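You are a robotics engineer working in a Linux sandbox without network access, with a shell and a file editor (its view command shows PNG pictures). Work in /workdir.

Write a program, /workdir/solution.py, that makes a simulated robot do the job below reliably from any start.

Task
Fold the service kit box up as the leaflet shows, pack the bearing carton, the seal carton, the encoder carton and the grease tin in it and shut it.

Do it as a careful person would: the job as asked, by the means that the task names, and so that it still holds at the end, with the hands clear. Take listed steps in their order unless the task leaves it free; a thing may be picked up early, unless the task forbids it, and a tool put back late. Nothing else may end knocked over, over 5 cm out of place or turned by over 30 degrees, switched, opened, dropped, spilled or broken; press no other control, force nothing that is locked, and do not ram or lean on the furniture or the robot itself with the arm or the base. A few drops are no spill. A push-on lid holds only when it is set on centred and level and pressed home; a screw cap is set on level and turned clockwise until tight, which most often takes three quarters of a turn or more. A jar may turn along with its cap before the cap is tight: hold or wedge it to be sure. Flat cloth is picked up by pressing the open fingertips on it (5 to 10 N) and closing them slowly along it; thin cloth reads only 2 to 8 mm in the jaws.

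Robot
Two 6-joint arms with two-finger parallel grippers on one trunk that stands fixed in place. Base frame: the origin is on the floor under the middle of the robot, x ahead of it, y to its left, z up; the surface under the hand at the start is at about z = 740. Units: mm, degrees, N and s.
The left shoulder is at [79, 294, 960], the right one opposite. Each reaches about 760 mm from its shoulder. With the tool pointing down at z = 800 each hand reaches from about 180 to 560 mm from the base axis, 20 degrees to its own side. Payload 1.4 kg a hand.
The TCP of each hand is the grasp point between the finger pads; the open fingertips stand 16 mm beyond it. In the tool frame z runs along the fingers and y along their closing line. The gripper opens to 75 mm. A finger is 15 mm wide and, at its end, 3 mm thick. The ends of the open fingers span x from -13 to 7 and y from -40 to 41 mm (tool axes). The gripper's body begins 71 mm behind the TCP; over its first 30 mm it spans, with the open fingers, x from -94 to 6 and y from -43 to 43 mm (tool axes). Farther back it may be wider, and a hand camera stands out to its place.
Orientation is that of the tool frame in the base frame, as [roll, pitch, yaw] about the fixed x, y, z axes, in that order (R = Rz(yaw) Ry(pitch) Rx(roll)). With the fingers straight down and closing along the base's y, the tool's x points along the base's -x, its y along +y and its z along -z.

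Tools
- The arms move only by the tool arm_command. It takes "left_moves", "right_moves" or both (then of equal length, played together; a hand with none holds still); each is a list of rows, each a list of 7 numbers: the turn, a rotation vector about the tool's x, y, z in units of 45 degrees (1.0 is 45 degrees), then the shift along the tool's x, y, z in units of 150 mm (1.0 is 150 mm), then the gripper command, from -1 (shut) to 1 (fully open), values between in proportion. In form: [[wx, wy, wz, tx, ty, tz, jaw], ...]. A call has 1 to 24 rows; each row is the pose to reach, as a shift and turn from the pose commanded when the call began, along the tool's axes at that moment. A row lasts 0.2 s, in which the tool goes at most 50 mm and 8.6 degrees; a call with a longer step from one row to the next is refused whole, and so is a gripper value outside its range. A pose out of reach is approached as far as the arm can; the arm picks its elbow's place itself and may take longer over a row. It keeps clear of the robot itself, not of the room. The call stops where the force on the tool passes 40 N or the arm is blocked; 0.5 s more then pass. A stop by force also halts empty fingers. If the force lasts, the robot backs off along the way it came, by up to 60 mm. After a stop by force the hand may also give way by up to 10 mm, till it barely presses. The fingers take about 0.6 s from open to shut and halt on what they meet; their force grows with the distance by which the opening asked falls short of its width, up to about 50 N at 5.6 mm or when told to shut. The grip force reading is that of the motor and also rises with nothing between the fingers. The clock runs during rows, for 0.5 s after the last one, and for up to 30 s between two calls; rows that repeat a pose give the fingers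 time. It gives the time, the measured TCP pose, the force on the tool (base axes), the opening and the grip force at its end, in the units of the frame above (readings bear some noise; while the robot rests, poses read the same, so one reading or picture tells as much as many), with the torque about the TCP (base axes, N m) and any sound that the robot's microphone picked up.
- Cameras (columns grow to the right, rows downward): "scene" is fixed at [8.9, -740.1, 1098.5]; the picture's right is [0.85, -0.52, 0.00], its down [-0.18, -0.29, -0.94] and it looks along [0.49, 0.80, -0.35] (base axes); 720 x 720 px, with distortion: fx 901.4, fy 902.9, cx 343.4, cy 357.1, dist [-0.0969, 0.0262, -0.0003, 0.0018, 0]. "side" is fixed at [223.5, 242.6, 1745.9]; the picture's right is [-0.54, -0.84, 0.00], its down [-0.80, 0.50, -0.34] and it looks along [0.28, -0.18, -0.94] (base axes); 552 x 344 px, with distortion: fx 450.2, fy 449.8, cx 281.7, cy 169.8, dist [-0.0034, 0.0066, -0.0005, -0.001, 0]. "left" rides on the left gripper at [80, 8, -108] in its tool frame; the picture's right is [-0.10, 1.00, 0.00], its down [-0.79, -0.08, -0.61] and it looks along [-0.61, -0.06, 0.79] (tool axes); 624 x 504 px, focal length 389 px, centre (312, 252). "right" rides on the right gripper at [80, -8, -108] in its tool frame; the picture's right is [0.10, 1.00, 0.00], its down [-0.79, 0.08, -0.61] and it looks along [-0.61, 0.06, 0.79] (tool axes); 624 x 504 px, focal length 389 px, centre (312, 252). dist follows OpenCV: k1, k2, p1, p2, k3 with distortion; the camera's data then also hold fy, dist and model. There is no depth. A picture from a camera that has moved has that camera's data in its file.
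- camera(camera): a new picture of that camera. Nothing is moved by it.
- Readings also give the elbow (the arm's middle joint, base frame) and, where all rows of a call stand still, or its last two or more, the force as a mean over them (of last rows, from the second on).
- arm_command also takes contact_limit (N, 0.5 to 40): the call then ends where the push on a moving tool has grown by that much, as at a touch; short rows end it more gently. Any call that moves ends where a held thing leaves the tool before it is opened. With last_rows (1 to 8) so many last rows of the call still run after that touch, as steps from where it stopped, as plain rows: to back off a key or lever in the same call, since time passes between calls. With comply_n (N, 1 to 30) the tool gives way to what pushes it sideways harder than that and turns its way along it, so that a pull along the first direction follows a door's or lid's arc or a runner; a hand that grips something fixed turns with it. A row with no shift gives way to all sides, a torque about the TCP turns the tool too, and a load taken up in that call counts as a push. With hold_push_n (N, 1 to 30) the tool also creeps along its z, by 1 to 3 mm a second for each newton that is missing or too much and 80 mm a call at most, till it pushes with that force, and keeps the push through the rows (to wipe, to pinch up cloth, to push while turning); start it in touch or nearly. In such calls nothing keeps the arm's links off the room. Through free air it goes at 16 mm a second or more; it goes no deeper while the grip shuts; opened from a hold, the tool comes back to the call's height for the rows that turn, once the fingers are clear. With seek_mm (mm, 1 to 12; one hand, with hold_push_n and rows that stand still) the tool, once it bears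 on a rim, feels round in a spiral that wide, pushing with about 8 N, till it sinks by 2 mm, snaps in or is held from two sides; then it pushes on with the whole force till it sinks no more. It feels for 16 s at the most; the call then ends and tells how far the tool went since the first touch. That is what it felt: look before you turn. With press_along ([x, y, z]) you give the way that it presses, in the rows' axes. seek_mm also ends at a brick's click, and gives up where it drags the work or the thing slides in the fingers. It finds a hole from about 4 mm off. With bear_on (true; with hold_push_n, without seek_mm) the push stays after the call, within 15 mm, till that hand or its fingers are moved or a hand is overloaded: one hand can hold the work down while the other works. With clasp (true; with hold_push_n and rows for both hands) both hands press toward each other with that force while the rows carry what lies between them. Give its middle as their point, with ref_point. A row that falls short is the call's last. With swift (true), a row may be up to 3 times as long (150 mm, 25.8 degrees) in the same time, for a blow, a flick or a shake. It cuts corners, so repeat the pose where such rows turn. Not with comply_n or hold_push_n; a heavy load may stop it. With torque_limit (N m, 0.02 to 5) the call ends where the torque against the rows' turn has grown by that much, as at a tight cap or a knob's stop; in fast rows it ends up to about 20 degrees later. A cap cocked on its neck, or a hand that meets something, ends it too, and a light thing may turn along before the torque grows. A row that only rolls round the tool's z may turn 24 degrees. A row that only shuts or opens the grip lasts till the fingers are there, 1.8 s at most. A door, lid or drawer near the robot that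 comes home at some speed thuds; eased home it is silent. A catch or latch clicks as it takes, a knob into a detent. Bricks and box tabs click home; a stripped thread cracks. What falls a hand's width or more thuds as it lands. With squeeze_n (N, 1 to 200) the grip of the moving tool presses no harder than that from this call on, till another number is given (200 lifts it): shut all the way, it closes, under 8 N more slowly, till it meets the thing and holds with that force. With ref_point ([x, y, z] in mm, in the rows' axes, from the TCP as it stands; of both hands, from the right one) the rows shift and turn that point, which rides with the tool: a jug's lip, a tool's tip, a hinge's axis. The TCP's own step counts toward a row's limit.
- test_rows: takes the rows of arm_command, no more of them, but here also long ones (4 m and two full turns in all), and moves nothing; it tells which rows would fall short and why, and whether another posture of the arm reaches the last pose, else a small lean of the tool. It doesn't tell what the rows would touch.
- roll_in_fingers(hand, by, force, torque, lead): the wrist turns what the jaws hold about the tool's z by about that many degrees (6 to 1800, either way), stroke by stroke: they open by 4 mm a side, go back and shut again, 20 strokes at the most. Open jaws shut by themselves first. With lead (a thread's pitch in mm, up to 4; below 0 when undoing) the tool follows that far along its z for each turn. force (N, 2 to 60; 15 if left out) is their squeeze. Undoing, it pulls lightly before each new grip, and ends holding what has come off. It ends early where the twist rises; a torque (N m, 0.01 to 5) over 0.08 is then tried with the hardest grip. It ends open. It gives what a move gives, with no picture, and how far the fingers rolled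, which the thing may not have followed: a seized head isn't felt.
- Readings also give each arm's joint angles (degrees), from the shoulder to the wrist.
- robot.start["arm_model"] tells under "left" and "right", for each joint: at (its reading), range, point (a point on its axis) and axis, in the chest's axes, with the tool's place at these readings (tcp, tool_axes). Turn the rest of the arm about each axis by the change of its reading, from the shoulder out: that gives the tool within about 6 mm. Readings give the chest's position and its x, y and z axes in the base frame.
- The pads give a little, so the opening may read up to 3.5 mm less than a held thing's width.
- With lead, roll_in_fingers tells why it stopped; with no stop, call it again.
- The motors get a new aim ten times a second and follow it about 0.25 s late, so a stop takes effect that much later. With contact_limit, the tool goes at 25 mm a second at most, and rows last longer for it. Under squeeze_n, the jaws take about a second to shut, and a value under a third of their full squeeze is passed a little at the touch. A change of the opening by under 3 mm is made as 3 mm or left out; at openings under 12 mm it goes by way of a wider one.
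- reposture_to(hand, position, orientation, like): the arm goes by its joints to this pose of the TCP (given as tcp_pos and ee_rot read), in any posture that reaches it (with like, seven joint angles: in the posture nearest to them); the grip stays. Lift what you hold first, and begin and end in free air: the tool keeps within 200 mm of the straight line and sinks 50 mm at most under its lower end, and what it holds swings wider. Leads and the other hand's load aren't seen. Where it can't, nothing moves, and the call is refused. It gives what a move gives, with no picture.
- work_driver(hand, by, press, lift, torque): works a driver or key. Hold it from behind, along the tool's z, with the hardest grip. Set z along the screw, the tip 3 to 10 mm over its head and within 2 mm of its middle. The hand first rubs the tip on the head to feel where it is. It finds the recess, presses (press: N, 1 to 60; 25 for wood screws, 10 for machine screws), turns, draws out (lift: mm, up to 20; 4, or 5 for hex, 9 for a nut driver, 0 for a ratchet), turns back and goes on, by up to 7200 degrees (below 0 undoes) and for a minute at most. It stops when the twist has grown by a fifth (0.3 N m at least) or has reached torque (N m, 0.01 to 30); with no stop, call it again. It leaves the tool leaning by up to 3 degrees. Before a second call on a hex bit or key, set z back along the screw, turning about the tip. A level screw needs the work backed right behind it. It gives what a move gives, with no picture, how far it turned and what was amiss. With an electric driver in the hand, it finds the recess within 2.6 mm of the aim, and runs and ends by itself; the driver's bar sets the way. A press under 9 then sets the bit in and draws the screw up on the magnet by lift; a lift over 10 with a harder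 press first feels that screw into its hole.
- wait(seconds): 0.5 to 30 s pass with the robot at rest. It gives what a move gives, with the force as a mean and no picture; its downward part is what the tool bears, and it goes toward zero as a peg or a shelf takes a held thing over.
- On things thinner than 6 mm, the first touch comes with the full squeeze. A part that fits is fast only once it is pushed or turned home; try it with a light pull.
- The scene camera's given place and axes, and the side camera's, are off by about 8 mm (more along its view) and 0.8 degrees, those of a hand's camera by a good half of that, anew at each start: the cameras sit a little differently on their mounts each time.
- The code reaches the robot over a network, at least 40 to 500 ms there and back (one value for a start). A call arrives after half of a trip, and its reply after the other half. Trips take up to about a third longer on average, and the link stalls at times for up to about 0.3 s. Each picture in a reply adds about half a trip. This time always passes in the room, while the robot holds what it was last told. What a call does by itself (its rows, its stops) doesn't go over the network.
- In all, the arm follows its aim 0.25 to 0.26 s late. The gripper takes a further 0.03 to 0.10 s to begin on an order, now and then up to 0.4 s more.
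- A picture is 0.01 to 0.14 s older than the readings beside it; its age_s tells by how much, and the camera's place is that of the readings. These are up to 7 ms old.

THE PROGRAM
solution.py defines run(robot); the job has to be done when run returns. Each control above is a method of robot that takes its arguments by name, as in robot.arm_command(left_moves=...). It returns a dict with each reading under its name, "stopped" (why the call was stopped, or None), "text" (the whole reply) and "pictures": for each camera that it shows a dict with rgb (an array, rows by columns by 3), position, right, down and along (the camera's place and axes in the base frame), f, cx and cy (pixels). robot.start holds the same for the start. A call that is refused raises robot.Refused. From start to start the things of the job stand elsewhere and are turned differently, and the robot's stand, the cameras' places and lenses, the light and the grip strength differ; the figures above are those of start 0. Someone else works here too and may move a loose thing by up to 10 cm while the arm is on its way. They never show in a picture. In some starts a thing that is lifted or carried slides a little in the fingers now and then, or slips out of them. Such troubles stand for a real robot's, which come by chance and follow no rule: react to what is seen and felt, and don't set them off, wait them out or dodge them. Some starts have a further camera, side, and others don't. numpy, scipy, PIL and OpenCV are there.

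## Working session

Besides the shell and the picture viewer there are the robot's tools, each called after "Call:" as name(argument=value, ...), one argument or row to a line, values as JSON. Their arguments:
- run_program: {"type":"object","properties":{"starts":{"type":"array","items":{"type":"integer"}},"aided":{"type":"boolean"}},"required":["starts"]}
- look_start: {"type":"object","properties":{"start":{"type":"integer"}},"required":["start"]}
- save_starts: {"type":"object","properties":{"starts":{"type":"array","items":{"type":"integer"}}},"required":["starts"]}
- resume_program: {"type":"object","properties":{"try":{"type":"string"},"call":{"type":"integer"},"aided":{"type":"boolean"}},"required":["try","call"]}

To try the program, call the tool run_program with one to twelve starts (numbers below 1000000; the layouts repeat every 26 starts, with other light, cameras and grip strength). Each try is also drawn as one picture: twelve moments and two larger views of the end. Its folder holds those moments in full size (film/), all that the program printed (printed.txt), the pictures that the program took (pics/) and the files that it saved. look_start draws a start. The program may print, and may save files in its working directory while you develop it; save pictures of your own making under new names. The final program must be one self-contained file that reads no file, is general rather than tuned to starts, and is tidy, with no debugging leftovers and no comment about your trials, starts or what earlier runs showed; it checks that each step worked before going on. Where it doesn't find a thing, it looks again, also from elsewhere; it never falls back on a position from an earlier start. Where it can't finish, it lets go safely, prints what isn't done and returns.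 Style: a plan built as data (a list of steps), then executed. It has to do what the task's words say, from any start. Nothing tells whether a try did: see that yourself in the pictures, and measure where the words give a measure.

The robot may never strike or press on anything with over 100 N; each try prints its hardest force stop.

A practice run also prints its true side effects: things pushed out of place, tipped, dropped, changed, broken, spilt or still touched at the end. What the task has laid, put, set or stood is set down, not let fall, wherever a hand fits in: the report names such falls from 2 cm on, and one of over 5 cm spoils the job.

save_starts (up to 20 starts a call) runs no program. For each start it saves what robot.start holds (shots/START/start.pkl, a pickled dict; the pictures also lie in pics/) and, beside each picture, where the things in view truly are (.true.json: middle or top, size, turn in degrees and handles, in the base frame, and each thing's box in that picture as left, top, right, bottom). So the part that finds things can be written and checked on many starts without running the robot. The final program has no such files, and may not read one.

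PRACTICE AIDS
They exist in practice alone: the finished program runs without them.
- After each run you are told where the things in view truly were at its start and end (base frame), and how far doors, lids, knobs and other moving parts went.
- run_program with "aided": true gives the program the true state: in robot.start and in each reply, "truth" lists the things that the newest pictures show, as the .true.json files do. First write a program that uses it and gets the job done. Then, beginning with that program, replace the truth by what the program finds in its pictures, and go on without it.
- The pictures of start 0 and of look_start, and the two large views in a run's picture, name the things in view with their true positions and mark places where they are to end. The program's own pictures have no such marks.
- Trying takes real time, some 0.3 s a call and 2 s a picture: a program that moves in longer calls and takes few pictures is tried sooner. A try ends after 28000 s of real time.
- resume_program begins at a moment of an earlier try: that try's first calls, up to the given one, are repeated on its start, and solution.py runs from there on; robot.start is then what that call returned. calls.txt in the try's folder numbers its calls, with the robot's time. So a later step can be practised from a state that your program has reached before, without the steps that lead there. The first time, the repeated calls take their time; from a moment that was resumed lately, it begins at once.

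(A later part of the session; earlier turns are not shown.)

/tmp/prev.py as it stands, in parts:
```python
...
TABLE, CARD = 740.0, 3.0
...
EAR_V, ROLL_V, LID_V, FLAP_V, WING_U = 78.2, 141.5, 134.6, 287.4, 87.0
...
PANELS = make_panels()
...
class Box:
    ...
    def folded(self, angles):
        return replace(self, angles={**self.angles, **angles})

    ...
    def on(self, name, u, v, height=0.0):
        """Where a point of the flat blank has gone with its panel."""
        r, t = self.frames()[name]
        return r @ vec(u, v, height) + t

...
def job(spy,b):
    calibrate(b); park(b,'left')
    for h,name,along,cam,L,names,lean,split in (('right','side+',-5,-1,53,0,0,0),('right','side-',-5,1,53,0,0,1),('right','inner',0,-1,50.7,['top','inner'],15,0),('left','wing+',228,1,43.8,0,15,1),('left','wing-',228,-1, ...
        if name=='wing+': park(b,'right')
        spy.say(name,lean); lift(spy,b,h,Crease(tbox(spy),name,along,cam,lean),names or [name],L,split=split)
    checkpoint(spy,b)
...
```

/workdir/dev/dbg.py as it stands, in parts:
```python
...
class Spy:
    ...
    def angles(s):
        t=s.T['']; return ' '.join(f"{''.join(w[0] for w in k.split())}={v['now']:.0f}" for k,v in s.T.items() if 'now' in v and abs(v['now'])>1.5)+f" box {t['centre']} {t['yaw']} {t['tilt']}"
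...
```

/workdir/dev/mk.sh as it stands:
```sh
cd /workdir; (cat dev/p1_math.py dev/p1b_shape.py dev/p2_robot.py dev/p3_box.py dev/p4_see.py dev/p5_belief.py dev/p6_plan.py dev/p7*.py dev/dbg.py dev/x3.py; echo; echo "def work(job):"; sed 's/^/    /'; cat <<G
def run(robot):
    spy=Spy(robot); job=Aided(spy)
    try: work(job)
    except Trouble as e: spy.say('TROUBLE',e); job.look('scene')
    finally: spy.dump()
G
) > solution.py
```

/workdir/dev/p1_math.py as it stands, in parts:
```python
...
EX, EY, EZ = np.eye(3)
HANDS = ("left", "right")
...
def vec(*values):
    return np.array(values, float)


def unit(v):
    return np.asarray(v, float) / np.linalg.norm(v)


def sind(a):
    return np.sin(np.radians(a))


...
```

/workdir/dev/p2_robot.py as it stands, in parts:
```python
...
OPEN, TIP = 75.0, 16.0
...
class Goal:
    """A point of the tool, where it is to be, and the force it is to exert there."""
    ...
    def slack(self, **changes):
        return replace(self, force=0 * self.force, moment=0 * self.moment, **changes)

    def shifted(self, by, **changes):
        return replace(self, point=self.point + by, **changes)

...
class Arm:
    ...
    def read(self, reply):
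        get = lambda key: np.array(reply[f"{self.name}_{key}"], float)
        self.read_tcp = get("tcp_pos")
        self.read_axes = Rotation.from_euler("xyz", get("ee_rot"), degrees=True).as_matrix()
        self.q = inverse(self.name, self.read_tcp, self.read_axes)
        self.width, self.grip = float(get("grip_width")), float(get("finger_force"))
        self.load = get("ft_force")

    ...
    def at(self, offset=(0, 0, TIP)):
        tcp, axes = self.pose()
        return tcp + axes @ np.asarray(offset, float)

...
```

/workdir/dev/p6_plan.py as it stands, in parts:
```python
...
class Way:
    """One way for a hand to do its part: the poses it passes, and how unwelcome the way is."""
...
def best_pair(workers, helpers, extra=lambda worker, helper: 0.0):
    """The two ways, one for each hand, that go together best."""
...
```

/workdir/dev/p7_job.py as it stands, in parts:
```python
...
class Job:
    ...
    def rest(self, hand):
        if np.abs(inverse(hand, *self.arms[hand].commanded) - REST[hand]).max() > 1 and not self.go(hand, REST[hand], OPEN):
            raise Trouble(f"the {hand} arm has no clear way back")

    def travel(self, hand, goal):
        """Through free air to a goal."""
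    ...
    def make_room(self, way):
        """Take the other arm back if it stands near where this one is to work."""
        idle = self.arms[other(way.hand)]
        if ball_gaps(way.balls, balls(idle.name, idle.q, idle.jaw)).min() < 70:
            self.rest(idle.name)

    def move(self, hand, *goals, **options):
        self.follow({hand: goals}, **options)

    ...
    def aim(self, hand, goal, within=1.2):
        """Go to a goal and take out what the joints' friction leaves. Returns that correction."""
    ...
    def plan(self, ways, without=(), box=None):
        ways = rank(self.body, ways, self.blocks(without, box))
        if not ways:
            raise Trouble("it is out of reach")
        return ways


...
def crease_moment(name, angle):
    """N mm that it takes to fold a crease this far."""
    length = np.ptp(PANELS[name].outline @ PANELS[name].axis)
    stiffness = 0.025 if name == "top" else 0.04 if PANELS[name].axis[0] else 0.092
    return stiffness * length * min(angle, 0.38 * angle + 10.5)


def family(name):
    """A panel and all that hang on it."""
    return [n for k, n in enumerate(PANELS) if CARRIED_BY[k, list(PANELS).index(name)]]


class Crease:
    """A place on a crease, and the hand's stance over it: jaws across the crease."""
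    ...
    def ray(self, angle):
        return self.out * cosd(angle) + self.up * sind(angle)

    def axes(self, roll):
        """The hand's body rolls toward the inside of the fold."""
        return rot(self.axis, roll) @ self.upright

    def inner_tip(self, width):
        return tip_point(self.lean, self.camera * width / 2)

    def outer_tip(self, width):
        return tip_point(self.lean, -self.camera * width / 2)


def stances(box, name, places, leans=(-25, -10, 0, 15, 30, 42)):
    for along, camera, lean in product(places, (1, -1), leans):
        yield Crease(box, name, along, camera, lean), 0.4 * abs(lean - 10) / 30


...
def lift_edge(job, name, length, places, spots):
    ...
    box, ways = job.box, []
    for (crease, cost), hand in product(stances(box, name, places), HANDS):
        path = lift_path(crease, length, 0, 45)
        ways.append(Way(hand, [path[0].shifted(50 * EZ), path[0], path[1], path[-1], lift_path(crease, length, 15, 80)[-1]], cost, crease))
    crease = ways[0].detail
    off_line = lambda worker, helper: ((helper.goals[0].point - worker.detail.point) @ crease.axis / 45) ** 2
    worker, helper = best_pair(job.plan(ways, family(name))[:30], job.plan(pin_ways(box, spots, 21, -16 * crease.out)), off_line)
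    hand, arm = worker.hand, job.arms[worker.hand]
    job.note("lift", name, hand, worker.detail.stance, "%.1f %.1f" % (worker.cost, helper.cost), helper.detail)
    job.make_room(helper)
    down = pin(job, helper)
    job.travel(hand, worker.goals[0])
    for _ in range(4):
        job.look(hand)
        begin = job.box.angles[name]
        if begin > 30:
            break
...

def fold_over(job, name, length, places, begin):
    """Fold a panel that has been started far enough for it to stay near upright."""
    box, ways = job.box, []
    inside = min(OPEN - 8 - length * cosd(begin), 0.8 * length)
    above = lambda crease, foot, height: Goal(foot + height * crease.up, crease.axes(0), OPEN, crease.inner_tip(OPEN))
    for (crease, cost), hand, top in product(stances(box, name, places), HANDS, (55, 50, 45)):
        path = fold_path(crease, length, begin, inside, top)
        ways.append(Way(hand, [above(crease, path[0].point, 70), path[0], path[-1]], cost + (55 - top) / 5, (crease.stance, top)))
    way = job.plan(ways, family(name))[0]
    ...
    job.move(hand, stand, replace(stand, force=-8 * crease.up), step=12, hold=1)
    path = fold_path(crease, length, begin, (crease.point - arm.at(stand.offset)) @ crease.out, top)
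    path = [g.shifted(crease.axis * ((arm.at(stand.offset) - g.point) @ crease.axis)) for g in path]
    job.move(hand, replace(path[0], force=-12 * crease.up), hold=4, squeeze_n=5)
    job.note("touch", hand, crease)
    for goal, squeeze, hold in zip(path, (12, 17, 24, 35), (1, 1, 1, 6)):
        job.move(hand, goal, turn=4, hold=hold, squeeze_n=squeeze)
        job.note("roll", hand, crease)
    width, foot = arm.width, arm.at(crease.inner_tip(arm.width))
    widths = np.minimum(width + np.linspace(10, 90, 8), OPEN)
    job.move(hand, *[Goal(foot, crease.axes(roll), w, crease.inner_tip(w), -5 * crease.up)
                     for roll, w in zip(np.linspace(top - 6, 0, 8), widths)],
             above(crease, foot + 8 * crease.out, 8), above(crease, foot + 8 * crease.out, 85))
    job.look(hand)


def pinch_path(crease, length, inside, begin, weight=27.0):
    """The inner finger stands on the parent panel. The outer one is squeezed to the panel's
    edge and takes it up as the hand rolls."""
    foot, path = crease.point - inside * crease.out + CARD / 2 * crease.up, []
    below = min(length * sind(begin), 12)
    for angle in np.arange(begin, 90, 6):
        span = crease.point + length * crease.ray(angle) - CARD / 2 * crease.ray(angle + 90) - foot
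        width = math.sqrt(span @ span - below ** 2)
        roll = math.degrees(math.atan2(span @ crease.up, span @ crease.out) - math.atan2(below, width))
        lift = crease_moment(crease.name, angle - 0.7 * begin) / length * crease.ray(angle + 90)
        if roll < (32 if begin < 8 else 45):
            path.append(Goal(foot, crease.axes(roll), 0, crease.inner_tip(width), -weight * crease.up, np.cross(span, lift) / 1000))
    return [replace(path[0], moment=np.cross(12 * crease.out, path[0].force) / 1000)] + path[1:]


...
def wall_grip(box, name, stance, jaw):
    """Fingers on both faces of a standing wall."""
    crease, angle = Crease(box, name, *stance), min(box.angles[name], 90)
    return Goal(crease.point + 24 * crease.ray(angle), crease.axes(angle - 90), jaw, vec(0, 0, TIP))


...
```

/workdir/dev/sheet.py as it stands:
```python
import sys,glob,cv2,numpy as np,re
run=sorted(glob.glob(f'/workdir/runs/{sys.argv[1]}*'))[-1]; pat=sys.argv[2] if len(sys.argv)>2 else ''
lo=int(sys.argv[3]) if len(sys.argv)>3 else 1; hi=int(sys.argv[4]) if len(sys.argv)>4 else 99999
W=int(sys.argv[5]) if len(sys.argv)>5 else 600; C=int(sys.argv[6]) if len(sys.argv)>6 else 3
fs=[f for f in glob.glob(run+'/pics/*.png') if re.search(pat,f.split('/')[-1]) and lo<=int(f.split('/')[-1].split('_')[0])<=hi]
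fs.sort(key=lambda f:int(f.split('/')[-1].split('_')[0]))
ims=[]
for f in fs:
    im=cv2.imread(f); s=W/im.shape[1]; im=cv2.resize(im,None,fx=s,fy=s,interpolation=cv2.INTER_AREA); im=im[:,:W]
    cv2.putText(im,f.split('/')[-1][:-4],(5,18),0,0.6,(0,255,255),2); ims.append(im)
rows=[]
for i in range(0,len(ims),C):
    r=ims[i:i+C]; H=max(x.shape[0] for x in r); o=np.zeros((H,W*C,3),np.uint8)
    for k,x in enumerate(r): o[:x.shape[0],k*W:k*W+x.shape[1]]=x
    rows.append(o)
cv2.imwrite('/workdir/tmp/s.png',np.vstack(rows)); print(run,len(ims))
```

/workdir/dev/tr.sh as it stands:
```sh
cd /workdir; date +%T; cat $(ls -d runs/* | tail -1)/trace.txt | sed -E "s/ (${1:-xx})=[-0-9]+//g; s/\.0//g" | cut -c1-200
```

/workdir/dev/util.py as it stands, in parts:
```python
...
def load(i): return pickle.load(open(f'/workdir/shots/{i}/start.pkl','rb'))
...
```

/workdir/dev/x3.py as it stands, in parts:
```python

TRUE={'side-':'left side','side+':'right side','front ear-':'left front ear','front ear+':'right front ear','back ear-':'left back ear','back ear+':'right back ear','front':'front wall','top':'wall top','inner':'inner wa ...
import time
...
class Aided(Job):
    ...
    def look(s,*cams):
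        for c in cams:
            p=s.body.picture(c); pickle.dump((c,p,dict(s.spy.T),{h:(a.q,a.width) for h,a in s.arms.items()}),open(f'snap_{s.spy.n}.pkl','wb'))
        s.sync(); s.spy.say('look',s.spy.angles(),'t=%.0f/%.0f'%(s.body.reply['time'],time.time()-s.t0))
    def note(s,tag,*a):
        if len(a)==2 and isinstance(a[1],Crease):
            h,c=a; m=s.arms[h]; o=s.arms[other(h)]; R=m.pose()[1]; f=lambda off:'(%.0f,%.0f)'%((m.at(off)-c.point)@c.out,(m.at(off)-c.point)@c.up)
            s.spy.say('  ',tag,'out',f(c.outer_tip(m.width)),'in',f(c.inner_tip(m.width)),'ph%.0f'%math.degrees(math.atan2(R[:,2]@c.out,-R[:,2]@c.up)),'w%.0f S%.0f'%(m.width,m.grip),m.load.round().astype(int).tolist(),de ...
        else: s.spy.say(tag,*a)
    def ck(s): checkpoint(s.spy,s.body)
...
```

```bash
cd /workdir; python3 - <<'E'
p='dev/p7_job.py'; s=open(p).read()
a=s.index("    width, foot = arm.width, arm.at(crease.inner_tip(arm.width))\n"); b=s.index("def pinch_path")
s=s[:a]+'''    press_over(job, hand, crease, top, rest / 0.65 + 17)
    job.look(hand)


def press_over(job, hand, crease, roll, end):
    """The inner finger leaves the fold while the outer one presses the panel on down to `end`."""
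    arm = job.arms[hand]
    tip = arm.at(crease.outer_tip(arm.width)) - crease.point
    beside, radius = crease.point + (tip @ crease.axis) * crease.axis, math.hypot(tip @ crease.out, tip @ crease.up)
    begin = math.degrees(math.atan2(tip @ crease.up, tip @ crease.out)) + 3

    def goal(angle, roll, width, push):
        point = beside + radius * crease.ray(angle) - CARD / 2 * crease.ray(angle + 90)
        return Goal(point, crease.axes(roll), width, crease.outer_tip(width), push * (crease.ray(angle + 90) - crease.up) / 2)

    push = crease_moment(crease.name, 90) / radius
    leaving = [goal(begin, r, np.clip(radius * sind(begin) / sind(r), arm.width + 4, 55), push + extra)
               for r, extra in ((roll - 8, 8), (roll - 18, 4), (roll - 30, 0))]
    job.move(hand, *leaving, goal(begin, 5, 55, push), turn=8)
    job.note("left", hand, crease)
    low = told = goal(max(begin, end), -5, 55, push)
    for _ in range(5):
        job.move(hand, told, step=10)
        job.look(hand); job.note("press", hand, crease)
        miss = low.point - arm.at(low.offset)
        if miss @ crease.up > -1:
            break
        told = told.shifted(miss + 1.5 * unit(miss))
    job.move(hand, goal(135, -5, 55, 3), goal(110, -5, 55, 0), goal(95, -5, 55, 0).shifted(10 * crease.out))
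    job.move(hand, arm.goal.shifted(55 * crease.up))


'''+s[b:]
s=s.replace("def fold_over(job, name, length, places, begin):","def fold_over(job, name, length, places, begin, rest):")
s=s.replace('''stiffness = 0.025 if name == "top" else 0.04 if PANELS[name].axis[0] else 0.092
    return stiffness * length * min(angle, 0.38 * angle + 10.5)''','''stiffness = 0.025 if name == "top" else 0.04 if PANELS[name].axis[0] else 0.092
    return length * min(stiffness * min(angle, 0.38 * angle + 10.5), 2.0)''')
open(p,'w').write(s)
E
cat > dev/p7d_lid.py <<'E'


# ------------------------------------------------------------------ the lid

def hold_ways(box):
    """Ways to hold the box by a wall, at its front."""
    ways = []
    for name, places in (("front", (-40, 0, 40)), ("side+", (-48,)), ("side-", (-48,))):
        for (crease, cost), hand in product(stances(box, name, places), HANDS):
            grip = wall_grip(box, name, crease.stance, 40)
            ways.append(Way(hand, [grip.shifted(60 * EZ), grip], cost, (name, crease.stance)))
    return ways


def hold(job, way):
    job.make_room(way)
    job.travel(way.hand, way.goals[0])
    job.look(way.hand)
    grip = wall_grip(job.box, *way.detail, 40)
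    grip = grip.shifted(job.aim(way.hand, grip.shifted(40 * EZ)))
    job.move(way.hand, grip, step=20)
    job.move(way.hand, replace(grip, jaw=0), hold=3, squeeze_n=35)
    job.move(way.hand, replace(grip, jaw=0, force=-12 * EZ))
    return grip


def let_go(job, hand, grip):
    job.move(hand, replace(grip, jaw=0), grip, grip, grip.shifted(60 * EZ))


def lift_path(box, stance, end):
    shapes = [box.folded({"back": back, "flap": box.angles["flap"] - 12 * back / 55})
              for back in np.linspace(box.angles["back"], end, 8)]
    return [wall_grip(shape, "flap", stance, 0) for shape in shapes]


def lift_lid(job, helpers):
    """Take the lid off the table by its flap."""
    box, ways = job.box, []
    for (crease, cost), hand, end in product(stances(box, "flap", (-25, 0, 25)), HANDS, (65, 55)):
        goals = lift_path(box, crease.stance, end)
        start, free = replace(goals[0], jaw=36), replace(goals[3], jaw=36)
        goals = [start.shifted(-55 * start.axes[:, 2]), start, goals[-1], free.shifted(-55 * free.axes[:, 2])]
        ways.append(Way(hand, goals, cost + (65 - end) / 15, (crease.stance, end)))
    worker, helper = best_pair(job.plan(ways, family("back"))[:60], helpers)
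    hand, (stance, end) = worker.hand, worker.detail
    job.note("lift lid", hand, worker.detail, "%.1f %.1f" % (worker.cost, helper.cost), helper.detail)
    job.travel(hand, worker.goals[0])
    job.look(hand)
    goals = lift_path(job.box, stance, end)
    start = replace(goals[0], jaw=36)
    shift = job.aim(hand, start.shifted(-35 * start.axes[:, 2]))
    job.move(hand, start.shifted(shift), step=20)
    job.move(hand, goals[0].shifted(shift), hold=3, squeeze_n=20)
    job.move(hand, *goals)
    job.aim(hand, goals[-1], 3)
    job.look(hand)
    free = replace(goals[3], jaw=36)
    job.move(hand, *goals[:2:-1], free, free, free.shifted(-55 * free.axes[:, 2]))
    job.look(hand)


# The lid's way as back wall's angle, lid's angle, where the fingertips lie on it, the hand's roll and its push.
LID_WAY = np.array([(15, 0, 128, -78, 0), (30, 4, 125, -78, 1), (45, 8, 110, -75, 1.5), (65, 15, 75, -68, 2), (80, 22, 55, -62, 3),
                    (92, 28, 48, -58, 4), (92, 45, 48, -50, 5), (91, 60, 48, -44, 5), (90, 75, 48, -38, 6), (90, 90, 48, -34, 7)])


def lid_goal(box, stance, slope):
    """The closed fingertips on the lid's outer face, when the lid has turned this far in all."""
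    back, lid, place, roll, push = (np.interp(slope, LID_WAY[:, :2].sum(1), column) for column in LID_WAY.T)
    crease, shape = Crease(box, "back", *stance), box.folded({"back": back, "lid": lid})
    point = shape.on("lid", stance[0], LID_V + place, -CARD / 2 - 2)
    return Goal(point, crease.axes(roll), 0, vec(0, 0, TIP), push * crease.ray(slope + 90))


def push_ways(box, end):
    ways, begin = [], box.angles["back"] + box.angles["lid"]
    for (crease, cost), hand in product(stances(box, "back", (-30, 0, 30), (-40, -25, -10, 10, 25, 40)), HANDS):
        goals = [lid_goal(box, crease.stance, slope) for slope in np.linspace(begin, end, 5)]
        behind = goals[0].slack().shifted(50 * crease.out - 8 * EZ)
        ways.append(Way(hand, [behind] + goals, abs(crease.lean) / 60 + abs(crease.stance[0]) / 60, crease.stance))
    return ways


def push_lid(job, way, begin, end):
    hand, box, shift = way.hand, job.box, np.zeros(3)
    for slope in np.linspace(begin, end, math.ceil((end - begin) / 12) + 1)[1:]:
        goal = lid_goal(box, way.detail, slope)
        job.move(hand, goal.shifted(shift), step=20)
        miss = goal.point - job.arms[hand].at()
        shift = shift + 0.6 * miss
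        shift *= min(1, 30 / np.linalg.norm(shift))
        job.look("scene"); job.note("  slope %.0f" % slope, miss.round(), shift.round(), job.arms[hand].load.round())


def raise_back(job):
    box = job.box
    upright = box.folded({"back": 90, "lid": 28})
    pushers = job.plan(push_ways(box.folded({"back": 22}), 118), family("back"))
    _, helper = best_pair(pushers, job.plan(hold_ways(box), ("front", "top", "inner", "side+", "side-", "front ear+", "front ear-"), upright))
    job.note("hold", helper.hand, helper.detail, "%.1f" % helper.cost)
    grip = hold(job, helper)
    lift_lid(job, [helper])
    way, _ = best_pair(job.plan(push_ways(job.box, 118), family("back")), [helper])
    job.note("push", way.hand, way.detail, "%.1f" % way.cost)
    job.travel(way.hand, way.goals[0])
    job.move(way.hand, way.goals[1].shifted(-6 * EZ))
    push_lid(job, way, job.box.angles["back"] + job.box.angles["lid"], 118)
    job.move(way.hand, *[lid_goal(job.box, way.detail, slope).slack() for slope in (100, 80, 60, 50)])
    job.move(way.hand, job.arms[way.hand].goal.shifted(60 * job.box.axes[:, 1]))
    let_go(job, helper.hand, grip)


def shut(job):
    box = job.box
    upright = box.folded({"back": 90, "lid": 28})
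    way, helper = best_pair(job.plan(push_ways(box, 180), family("back")),
                            job.plan(hold_ways(box), ("front", "top", "inner", "side+", "side-", "front ear+", "front ear-"), upright))
    job.note("shut", way.hand, way.detail, "%.1f %.1f" % (way.cost, helper.cost), helper.detail)
    grip = hold(job, helper)
    job.travel(way.hand, way.goals[0])
    job.move(way.hand, way.goals[1].shifted(-6 * EZ))
    push_lid(job, way, job.box.angles["back"] + job.box.angles["lid"], 120)
    job.move(helper.hand, replace(grip, jaw=0), grip, grip, grip.shifted(38 * EZ), grip.shifted(45 * EZ - 90 * box.axes[:, 1]))
    job.ck()
    push_lid(job, way, 120, 180)
    job.ck()
    job.move(way.hand, job.arms[way.hand].goal.slack().shifted(15 * EZ), step=10)
    job.look("scene")
    job.move(way.hand, job.arms[way.hand].goal.shifted(50 * EZ + 50 * box.axes[:, 1]))
    job.look("scene")
E
sed -i 's/def lift_path(box, stance, end)/def flap_path(box, stance, end)/; s/lift_path(box, crease.stance, end)/flap_path(box, crease.stance, end)/; s/lift_path(job.box, stance, end)/flap_path(job.box, stance, end)/' dev/p7d_lid.py
cat > tmp/body.txt <<'E'
job.back('055',410)
fold_over(job,'flap',44.4,(-30,0,30),job.box.angles['flap'],100)
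job.ck()
fold_over(job,'wing-',43.8,(205,228,250),job.box.angles['wing-'],90)
job.rest('left'); job.rest('right'); job.look('scene')
job.ck()
raise_back(job)
job.rest('left'); job.rest('right'); job.look('scene')
job.ck()
E
bash dev/mk.sh < tmp/body.txt; OMP_NUM_THREADS=1 python3 dev/fake.py 17 055 410
```

```text
410 fold flap left ((0, -1, 30), 55) 1.4
425 CHECKPOINT 425
425 fold wing- left ((205, 1, 30), 50) 1.8
442 CHECKPOINT 442
442 hold right ('front', (0, 1, -10)) 1.9
448 lift lid left ((25, -1, 42), 65) 0.8 1.9 ('front', (0, 1, -10))
458 push left (0, -1, 10) 1.3
486 CHECKPOINT 486
 2 s
```

Call:
resume_program(
  try="055_start17",
  call=410,
  aided=true,
)

```text
start 17: the program ran to its end; ended at 810 s after 87 calls; force stops 0; side effects: none; picture: runs/056_start17/film.png
truly, at the start (base frame, mm): service kit box middle [391.0, -77.0, 741.0], turned 0.0 degrees; bearing carton middle [302.0, -438.0, 748.0], turned 109.0 degrees; service kit box inside top [391.0, -75.0, 743.0], turned 0.0 degrees; seal carton middle [438.0, -441.0, 748.0], turned -105.0 degrees; encoder carton middle [551.0, 367.0, 749.0], turned 67.0 degrees; grease tin middle [265.0, 311.0, 749.0], turned 45.0 degrees; service kit box left back ear middle [273.0, 31.0, 741.0], turned to 0.0 degrees (shut 90.0, open 0.0); service kit box left lid wing middle [284.0, 138.0, 741.0], turned to 0.0 degrees (shut 90.0, open 0.0); service kit box back wall middle [391.0, 31.0, 741.0], turned to -0.0 degrees (shut 90.0, open 0.0); service kit box left side middle [272.0, -76.0, 741.0], turned to 0.0 degrees (shut 90.0, open 0.0); service kit box lid middle [391.0, 134.0, 741.0], turned to 0.0 degrees (shut 90.0, open 0.0); service kit box left front ear middle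 [272.0, -184.0, 741.0], turned to -0.0 degrees (shut 90.0, open 0.0); service kit box front wall middle [390.0, -185.0, 741.0], turned to -0.0 degrees (shut 90.0, open 0.0); service kit box wall top middle [390.0, -215.0, 741.0], turned to -0.0 degrees (shut 90.0, open 0.0); service kit box inner wall middle [390.0, -244.0, 741.0], turned to -0.0 degrees (shut 90.0, open 0.0); service kit box lid flap middle [391.0, 233.0, 741.0], turned to 0.0 degrees (shut 90.0, open 0.0)
truly, at the end (base frame, mm): service kit box middle [399.0, -160.0, 741.0], turned 1.0 degrees; bearing carton middle [302.0, -438.0, 748.0], turned 109.0 degrees; service kit box inside top [399.0, -158.0, 743.0], turned 1.0 degrees; seal carton middle [438.0, -441.0, 748.0], turned -105.0 degrees; encoder carton middle [551.0, 367.0, 749.0], turned 67.0 degrees; grease tin middle [265.0, 311.0, 749.0], turned 45.0 degrees; service kit box wall top middle [401.0, -238.0, 795.0], turned to 78.1 degrees (shut 90.0, open 0.0); service kit box front wall middle [401.0, -241.0, 768.0], turned to 89.6 degrees (shut 90.0, open 0.0); service kit box inner wall middle [401.0, -234.0, 770.0], turned to 101.0 degrees (shut 90.0, open 0.0); service kit box left side middle [308.0, -162.0, 768.0], turned to 90.9 degrees (shut 90.0, open 0.0); service kit box lid flap middle [394.0, 44.0, 887.0], turned to 83.4 degrees (shut 90.0, open 0.0); service kit box right side middle [490.0, -157.0, 768.0], turned to 90.5 degrees (shut 90.0, open 0.0); service kit box left back ear middle [335.0, -83.0, 768.0], turned to 89.5 degrees (shut 90.0, open 0.0); service kit box right back ear middle [459.0, -80.0, 768.0], turned to 90.8 degrees (shut 90.0, open 0.0); service kit box lid middle [395.0, 18.0, 809.0], turned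 to 51.8 degrees (shut 90.0, open 0.0); service kit box left lid wing middle [305.0, 0.0, 823.0], turned to 82.6 degrees (shut 90.0, open 0.0)
truly, parts that move: service kit box left back ear turns from 90 (shut) to 0 (open) degrees: 0 at the start, 0 to 154.9 on the way, 89.5 at the end; service kit box left lid wing turns from 90 (shut) to 0 (open) degrees: 0 at the start, 0 to 146.5 on the way, 82.6 at the end; service kit box back wall turns from 90 (shut) to 0 (open) degrees: -0 at the start, -0.5 to 5.2 on the way, 4.2 at the end; service kit box left side turns from 90 (shut) to 0 (open) degrees: 0 at the start, 0 to 91.5 on the way, 90.9 at the end; service kit box lid turns from 90 (shut) to 0 (open) degrees: 0 at the start, -3.2 to 101.8 on the way, 51.8 at the end; service kit box left front ear turns from 90 (shut) to 0 (open) degrees: -0 at the start, -0 to 89.9 on the way, 89.9 at the end; service kit box front wall turns from 90 (shut) to 0 (open) degrees: -0 at the start, -0 to 90.5 on the way, 89.6 at the end; service kit box wall top turns from 90 (shut) to 0 (open) degrees: -0 at the start, -0 to 80.4 on the way, 78.1 at the end
```

```bash
cd /workdir; bash dev/tr.sh 'lfe|rfe|fw|wt|iw|lbe|rbe|ls|rs'
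```

```text
04:09:40
410 fold flap left ((0, -1, 30), 55) 1.4
412 look llw=81 lf=68 rlw=85 box [395, -105, 742] 2 0 t=699/1
417    touch out (14,-3) in (-35,-3) ph-0 w49 S0 [2, 2, 9] 43mm 9° | [2, 0, 1] llw=81 lf=75 rlw=85 [395, -104, 742] 2
418    roll out (3,-6) in (-34,-5) ph-2 w37 S12 [-1, 2, 22] 73mm 14° | [1, 1, 1] llw=81 lf=91 rlw=85 [395, -104, 742] 2
419    roll out (-13,2) in (-34,-4) ph17 w22 S12 [1, 3, 19] 53mm 11° | [2, 0, 0] llw=81 lf=150 rlw=85 [395, -104, 742] 2
420    ! stopped in row 3 (left hand): the held thing left the tool; the commanded pose is now the measured one
421    roll out (-19,8) in (-36,-3) ph33 w20 S0 [5, 8, 14] 48mm 8° | [0, -1, 0] llw=81 lf=124 rlw=85 [394, -115, 741] 2
422    roll out (-29,5) in (-31,2) ph53 w3 S34 [1, 4, 12] 50mm 10° | [0, 1, 0] llw=81 lf=146 rlw=85 [392, -121, 742] 3
423    left out (11,10) in (-42,-3) ph15 w54 S0 [0, 7, 18] 45mm 11° | [1, 0, 0] llw=81 lf=83 rlw=85 [392, -127, 741] 3
425 look llw=81 lf=82 rlw=85 box [394, -147, 742] 4 0 t=719/10
425    press out (-15,-5) in (-70,-2) ph-2 w55 S0 [0, 6, 15] 22mm 5° | [-1, -1, 0] llw=81 lf=82 rlw=85 [394, -147, 742] 4
428 look llw=81 lf=82 rlw=85 box [394, -147, 742] 4 0 t=721/11
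428 CHECKPOINT 428
428 fold wing- left ((205, 1, 42), 55) 1.2
430 look llw=81 lf=82 rlw=85 box [394, -147, 742] 4 0 t=725/12
435    touch out (20,-1) in (-29,-3) ph1 w49 S0 [-4, 6, 15] 43mm 10° | [0, 0, -1] llw=81 lf=82 rlw=85 [393, -147, 742] 4
436    roll out (5,-5) in (-27,-5) ph-2 w31 S10 [-4, 6, 22] 75mm 16° | [0, 0, -1] llw=93 lf=82 rlw=85 [393, -147, 742] 4
437    roll out (-2,4) in (-21,-3) ph19 w19 S0 [-1, 2, 22] 58mm 14° | [0, 0, 1] llw=113 lf=82 rlw=85 [393, -147, 742] 4
438    roll out (-8,9) in (-22,-2) ph39 w18 S0 [-1, 0, 17] 56mm 14° | [0, 0, 0] llw=125 lf=82 rlw=85 [393, -147, 742] 4
439    ! the left forearm leant on something, up to 8 N
439    roll out (-15,3) in (-17,1) ph57 w2 S34 [-6, 0, 10] 54mm 12° | [0, 1, 0] llw=146 lf=82 rlw=86 [394, -149, 742] 3
440    ! the left forearm leant on something, up to 6 N
440    left out (-8,3) in (-62,-3) ph8 w55 S1 [-3, 1, 17] 62mm 16° | [0, 0, 0] llw=108 lf=82 rlw=85 [394, -149, 742] 3
442 look llw=87 lf=82 rlw=85 box [394, -149, 742] 3 0 t=743/20
442    press out (-5,-5) in (-59,-2) ph-2 w55 S0 [2, -2, 8] 60mm 15° | [0, 0, 1] llw=87 lf=82 rlw=85 [394, -149, 742] 3
445 look llw=85 lf=82 rlw=85 box [396, -148, 742] 2 0 t=746/22
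447 look llw=85 lf=82 rlw=85 box [396, -148, 742] 2 0 t=749/23
447 CHECKPOINT 447
447 hold right ('front', (40, 1, 15)) 1.3
449 look llw=85 lf=82 rlw=85 box [396, -148, 742] 2 0 t=752/25
455 lift lid left ((25, -1, 42), 55) 1.3 1.3 ('front', (40, 1, 15))
457 look llw=85 lf=82 rlw=85 box [396, -153, 741] 2 0 t=762/30
467 look llw=85 l=12 lf=68 rlw=85 box [396, -153, 742] 1 0 t=776/38
469 look llw=85 lf=78 rlw=85 box [396, -153, 741] 1 0 t=779/41
469 push left (0, -1, 10) 1.2
473 look llw=85 l=-3 lf=90 rlw=85 box [401, -168, 741] 0 0 t=787/48
473   slope 11 [ -9. -11.  -3.] [-5. -7. -2.] [-0. 10.  0.]
475 look llw=85 l=2 lf=93 rlw=85 box [400, -172, 741] 1 0 t=788/50
475   slope 23 [-7. -8. -6.] [ -9. -11.  -5.] [ 1. 12.  2.]
477 look llw=85 l=41 lf=91 rlw=85 box [400, -172, 741] 1 0 t=790/52
477   slope 35 [ -6.   4. -15.] [-13.  -9. -14.] [0. 7. 4.]
479 look llw=85 l=58 lf=89 rlw=85 box [400, -172, 741] 1 0 t=791/54
479   slope 47 [ -6.   6. -13.] [-17.  -6. -22.] [2. 6. 7.]
481 look llw=85 l=74 lf=85 rlw=85 box [400, -172, 741] 1 0 t=792/56
481   slope 59 [  9.  12. -18.] [-10.   1. -28.] [-1.  5.  8.]
483 look llw=85 l=85 lf=84 rlw=85 box [400, -172, 741] 1 0 t=794/58
483   slope 71 [ -0.  10. -24.] [ -7.   5. -29.] [-0.  1.  8.]
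485 look llw=85 l=96 lf=84 rlw=85 box [400, -172, 741] 1 0 t=795/59
485   slope 82 [ -1.  14. -30.] [ -5.   8. -28.] [-1.  0.  8.]
487 look llw=84 l=102 lf=84 rlw=83 box [400, -172, 741] 1 0 t=796/61
487   slope 94 [ -1.   9. -34.] [ -3.   8. -29.] [-4.  7. 10.]
489 look llw=83 l=102 lf=84 rlw=83 box [400, -172, 741] 1 0 t=798/62
489   slope 106 [-18.  -5. -43.] [ -7.   3. -29.] [-2. 18. 14.]
491 look llw=83 l=102 lf=84 rlw=82 box [401, -184, 741] 0 0 t=799/64
491   slope 118 [-42.  -7. -50.] [-15.  -1. -26.] [ 0. 21. 16.]
497 look llw=83 bw=4 l=52 lf=83 rlw=82 box [399, -160, 741] 1 0 t=810/69
497 CHECKPOINT 497
```

```bash
cd /workdir; ls runs/056_start17/pics | grep png | tr '\n' ' '; python3 dev/sheet.py 056 '' 485 545 400 4
```

```text
474_scene.png 476_left.png 489_left.png 492_left.png 494_left.png 507_left.png 510_left.png 512_scene.png 514_right.png 522_left.png 532_left.png 534_left.png 538_scene.png 540_scene.png 542_scene.png 544_scene.png 546_scene.png 548_scene.png 550_scene.png 552_scene.png 554_scene.png 556_scene.png 562_scene.png /workdir/runs/056_start17 14
```

View /workdir/tmp/s.png

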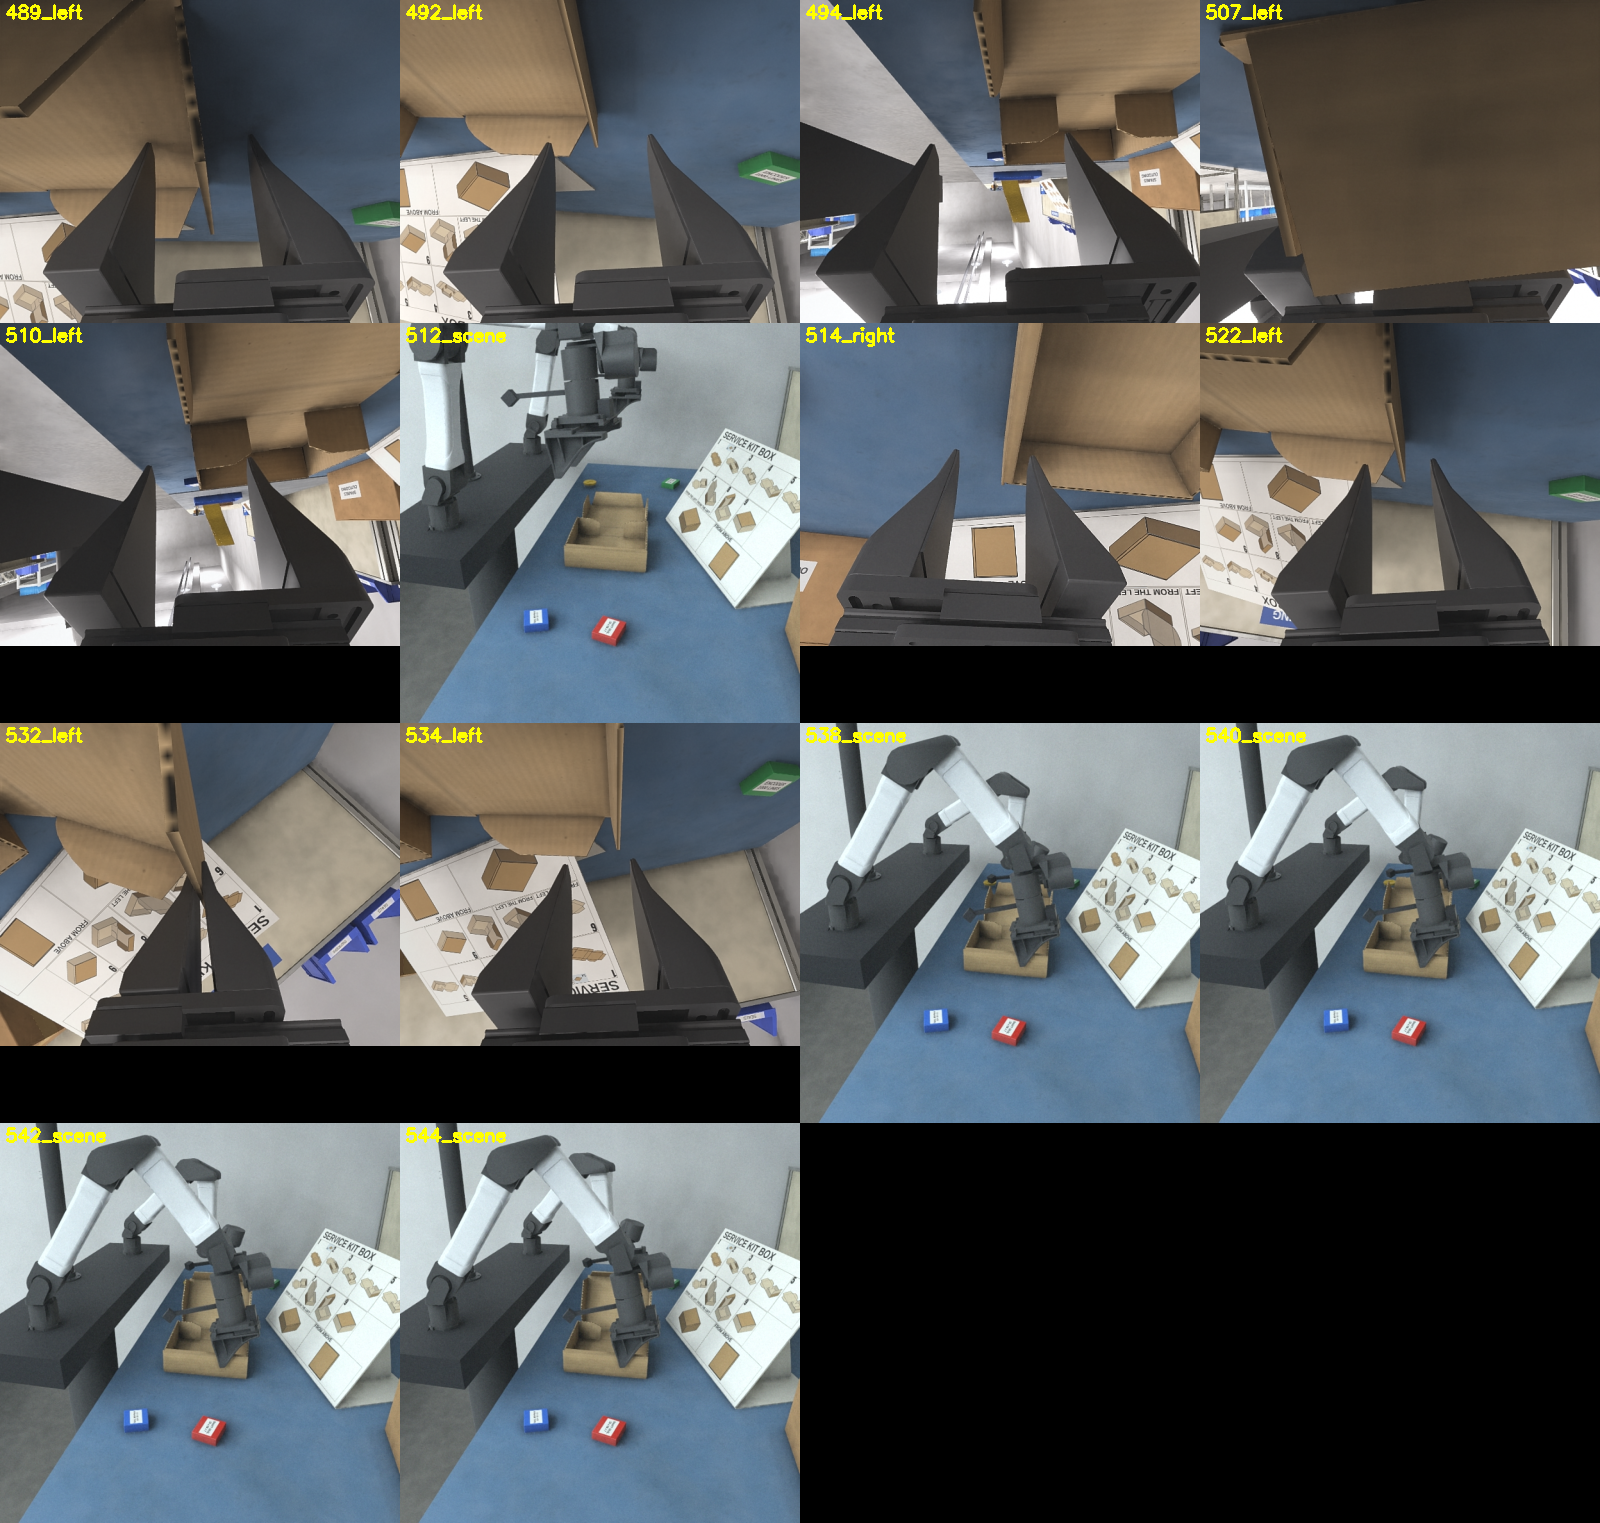

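```bash
cd /workdir; cat dev/lg.py; python3 dev/lg.py 056 left 456 473; python3 dev/lg.py 056 right 452 456;python3 - <<'E'
import pickle
for n,name,r,p in pickle.load(open('/workdir/runs/056_start17/log.pkl','rb')):
    if n in(467,465,439):
        print(n,r['text'][-900:]); 
        print([ (t['name'][16:],t.get('now')) for t in r.get('truth',[])])
E
```

```text
import sys,pickle,glob,numpy as np
L=pickle.load(open(glob.glob(f'/workdir/runs/{sys.argv[1]}_*')[0]+'/log.pkl','rb')); h=sys.argv[2]
for n,name,r,p in L:
    if int(sys.argv[3])<=n<=int(sys.argv[4]) and h+'_tcp_pos' in r:
        t=[x for x in r.get('truth') or [] if x['name']=='service kit box']
        print(n,round(r['time'],1),r[h+'_tcp_pos'],r[h+'_ee_rot'],r[h+'_ft_force'],r[h+'_wrist_torque'],r[h+'_grip_width'],(t[0]['centre'],t[0]['yaw']) if t else '')
456 762.2 [355.8, 139.4, 816.8] [-160.8, 39.0, -165.6] [3.5, -0.3, -0.4] [0.04, 0.12, -0.08] 35.8 ([396.0, -153.0, 741.0], 2.0)
458 763.4 [366.4, 131.5, 801.9] [-160.9, 39.0, -165.7] [-1.0, 0.7, 0.9] [0.01, 0.01, -0.05] 35.8 ([396.0, -153.0, 741.0], 2.0)
459 764.3 [370.9, 135.8, 806.9] [-163.2, 40.2, -166.6] [0.9, 1.3, -2.7] [-0.06, 0.04, 0.01] 35.8 ([396.0, -153.0, 741.0], 2.0)
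460 765.1 [372.1, 136.1, 810.9] [-163.6, 40.8, -167.3] [1.0, 0.2, -1.3] [-0.06, -0.04, 0.01] 35.8 ([396.0, -153.0, 741.0], 2.0)
461 766.3 [394.7, 131.8, 788.6] [-161.3, 39.4, -165.7] [-1.8, 0.6, 2.6] [0.05, 0.07, 0.06] 35.8 ([396.0, -153.0, 741.0], 2.0)
462 769.6 [395.5, 135.6, 786.5] [-162.6, 39.6, -166.0] [-0.6, 1.2, 1.6] [0.1, 0.0, -0.11] 2.6 ([396.0, -154.0, 741.0], 2.0)
463 773.2 [395.3, 27.3, 933.0] [145.5, 33.4, 161.3] [1.5, -2.3, 1.2] [0.0, 0.19, 0.17] 2.6 ([396.0, -154.0, 742.0], 2.0)
464 774.0 [395.3, 27.4, 932.7] [145.5, 33.4, 161.3] [-0.2, 2.2, -1.5] [0.01, 0.01, 0.04] 2.6 ([396.0, -154.0, 742.0], 2.0)
465 774.8 [395.4, 25.2, 932.5] [143.4, 33.0, 160.0] [-1.5, 3.8, -0.8] [0.01, 0.05, 0.09] 2.6 ([396.0, -154.0, 741.0], 2.0)
466 775.7 [396.7, 20.7, 935.5] [142.4, 33.0, 159.4] [-2.3, 5.9, -2.5] [-0.05, 0.08, 0.05] 2.6 ([396.0, -153.0, 742.0], 1.0)
468 779.4 [359.3, 95.7, 893.9] [175.6, 39.3, 179.5] [4.1, -2.6, -1.2] [-0.07, 0.04, -0.06] 35.5 ([396.0, -153.0, 741.0], 1.0)
470 784.8 [376.4, 169.8, 782.4] [-96.7, 0.8, -169.2] [-1.1, 0.6, 3.1] [-0.05, -0.01, -0.03] 0.0 ([397.0, -153.0, 741.0], 1.0)
471 785.9 [381.0, 138.5, 795.6] [-95.4, 0.6, -168.7] [-0.6, 13.0, 3.9] [-0.03, 0.08, -0.1] 0.0 ([401.0, -168.0, 741.0], 0.0)
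472 787.2 [383.7, 138.1, 800.5] [-95.6, 1.5, -168.4] [-0.1, 9.6, 0.3] [-0.03, -0.01, -0.05] 0.0 ([401.0, -168.0, 741.0], 0.0)
452 754.6 [435.6, -231.2, 816.6] [-178.8, 12.9, -176.8] [-2.4, -0.7, -0.8] [-0.02, -0.08, 0.02] 40.0 ([396.0, -148.0, 742.0], 2.0)
453 755.7 [435.6, -231.1, 780.9] [-177.1, 12.4, -176.9] [0.5, 0.3, 2.8] [0.03, 0.09, 0.01] 40.0 ([396.0, -148.0, 742.0], 2.0)
454 758.1 [435.3, -230.7, 779.9] [-177.1, 12.5, -176.9] [1.8, -0.5, 1.4] [0.13, 0.1, 0.04] 9.0 ([396.0, -153.0, 741.0], 2.0)
455 759.1 [434.2, -230.1, 778.8] [-177.0, 12.3, -176.9] [-1.3, -1.2, 12.5] [0.18, 0.19, 0.08] 9.0 ([396.0, -153.0, 741.0], 2.0)
456 762.2 [434.2, -230.3, 778.8] [-177.0, 12.3, -176.9] [-0.4, -0.3, 12.0] [0.27, 0.03, 0.03] 9.0 ([396.0, -153.0, 741.0], 2.0)
439 time: 739.7
left_tcp_pos: [320.7, 55.4, 757.0]
left_ee_rot: [-114.9, 23.6, 132.5]
left_ft_force: [-6.4, -0.1, 10.3]
left_mean force: [-7.43, -0.63, 10.98]
left_wrist_torque: [-0.15, 0.15, 0.18]
left_grip_width: 2.2
left_finger_force: 33.8
left_joint angles: [21.8, 65.6, 0.0, 79.8, 66.8, 27.1, -60.9]
left_elbow: [302.1, 202.9, 1069.0]
right_tcp_pos: [337.3, -323.4, 1012.5]
right_ee_rot: [-177.5, 3.5, 174.6]
right_ft_force: [0.1, 0.7, 0.1]
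right_mean force: [0.1, 0.02, -0.13]
right_wrist_torque: [-0.03, 0.01, 0.04]
right_grip_width: 74.9
right_finger_force: 0.0
right_joint angles: [-3.6, 8.2, 0.0, 87.9, 80.4, 92.6, 1.9]
right_elbow: [116.9, -303.9, 1221.0]
left joints allow a turn about the tool's z of: [50.0, -190.0]
the left forearm leant on something, up to 8 N
chest position: [-0.2, 0.0, 960.0]
chest axes: [[1.0, 0.0, 0.0003], [0.0, 1.0, 0.0], [-0.0003, 0.0, 1.0]]
[('', None), ('', None), ('inside', None), ('', None), ('', None), ('', None), ('left lid wing', 146.5), ('lid', 0.0), ('lid flap', 82.5), ('back wall', -0.0), ('left back ear', 89.7), ('right lid wing', 86.5), ('right back ear', 90.5), ('left side', 91.1), ('wall top', 80.3), ('right side', 90.6)]
465 time: 774.8
left_tcp_pos: [395.4, 25.2, 932.5]
left_ee_rot: [143.4, 33.0, 160.0]
left_ft_force: [-1.5, 3.8, -0.8]
left_wrist_torque: [0.01, 0.05, 0.09]
left_grip_width: 2.6
left_finger_force: 17.4
left_joint angles: [53.0, 39.9, 0.0, 68.5, 68.1, 137.5, 42.6]
left_elbow: [174.0, 148.9, 1162.9]
right_tcp_pos: [434.3, -230.6, 779.0]
right_ee_rot: [-176.9, 12.3, -176.8]
right_ft_force: [-1.1, -0.3, 12.3]
right_wrist_torque: [0.24, -0.16, 0.03]
right_grip_width: 9.0
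right_finger_force: 34.9
right_joint angles: [11.7, 35.4, 0.0, 105.4, 27.4, 94.9, 8.3]
right_elbow: [230.0, -265.0, 1174.9]
left joints allow a turn about the tool's z of: [170.0, -70.0]
chest position: [-0.2, 0.1, 960.0]
chest axes: [[1.0, 0.0, 0.0002], [0.0, 1.0, -0.0001], [-0.0002, 0.0001, 1.0]]
[('', None), ('', None), ('inside', None), ('', None), ('', None), ('', None), ('lid flap', 68.9), ('inner wall', 100.4), ('wall top', 80.0), ('front wall', 90.4), ('right side', 90.6), ('lid', 12.2), ('right lid wing', 84.9), ('left lid wing', 84.6), ('left side', 91.1), ('right back ear', 90.4)]
467 taken
[('', None), ('', None), ('inside', None), ('', None), ('', None), ('', None), ('lid flap', 68.1), ('inner wall', 100.4), ('wall top', 80.0), ('front wall', 90.4), ('right side', 90.5), ('lid', 12.2), ('right lid wing', 84.9), ('left lid wing', 84.6), ('left side', 91.1), ('right back ear', 90.4)]
```

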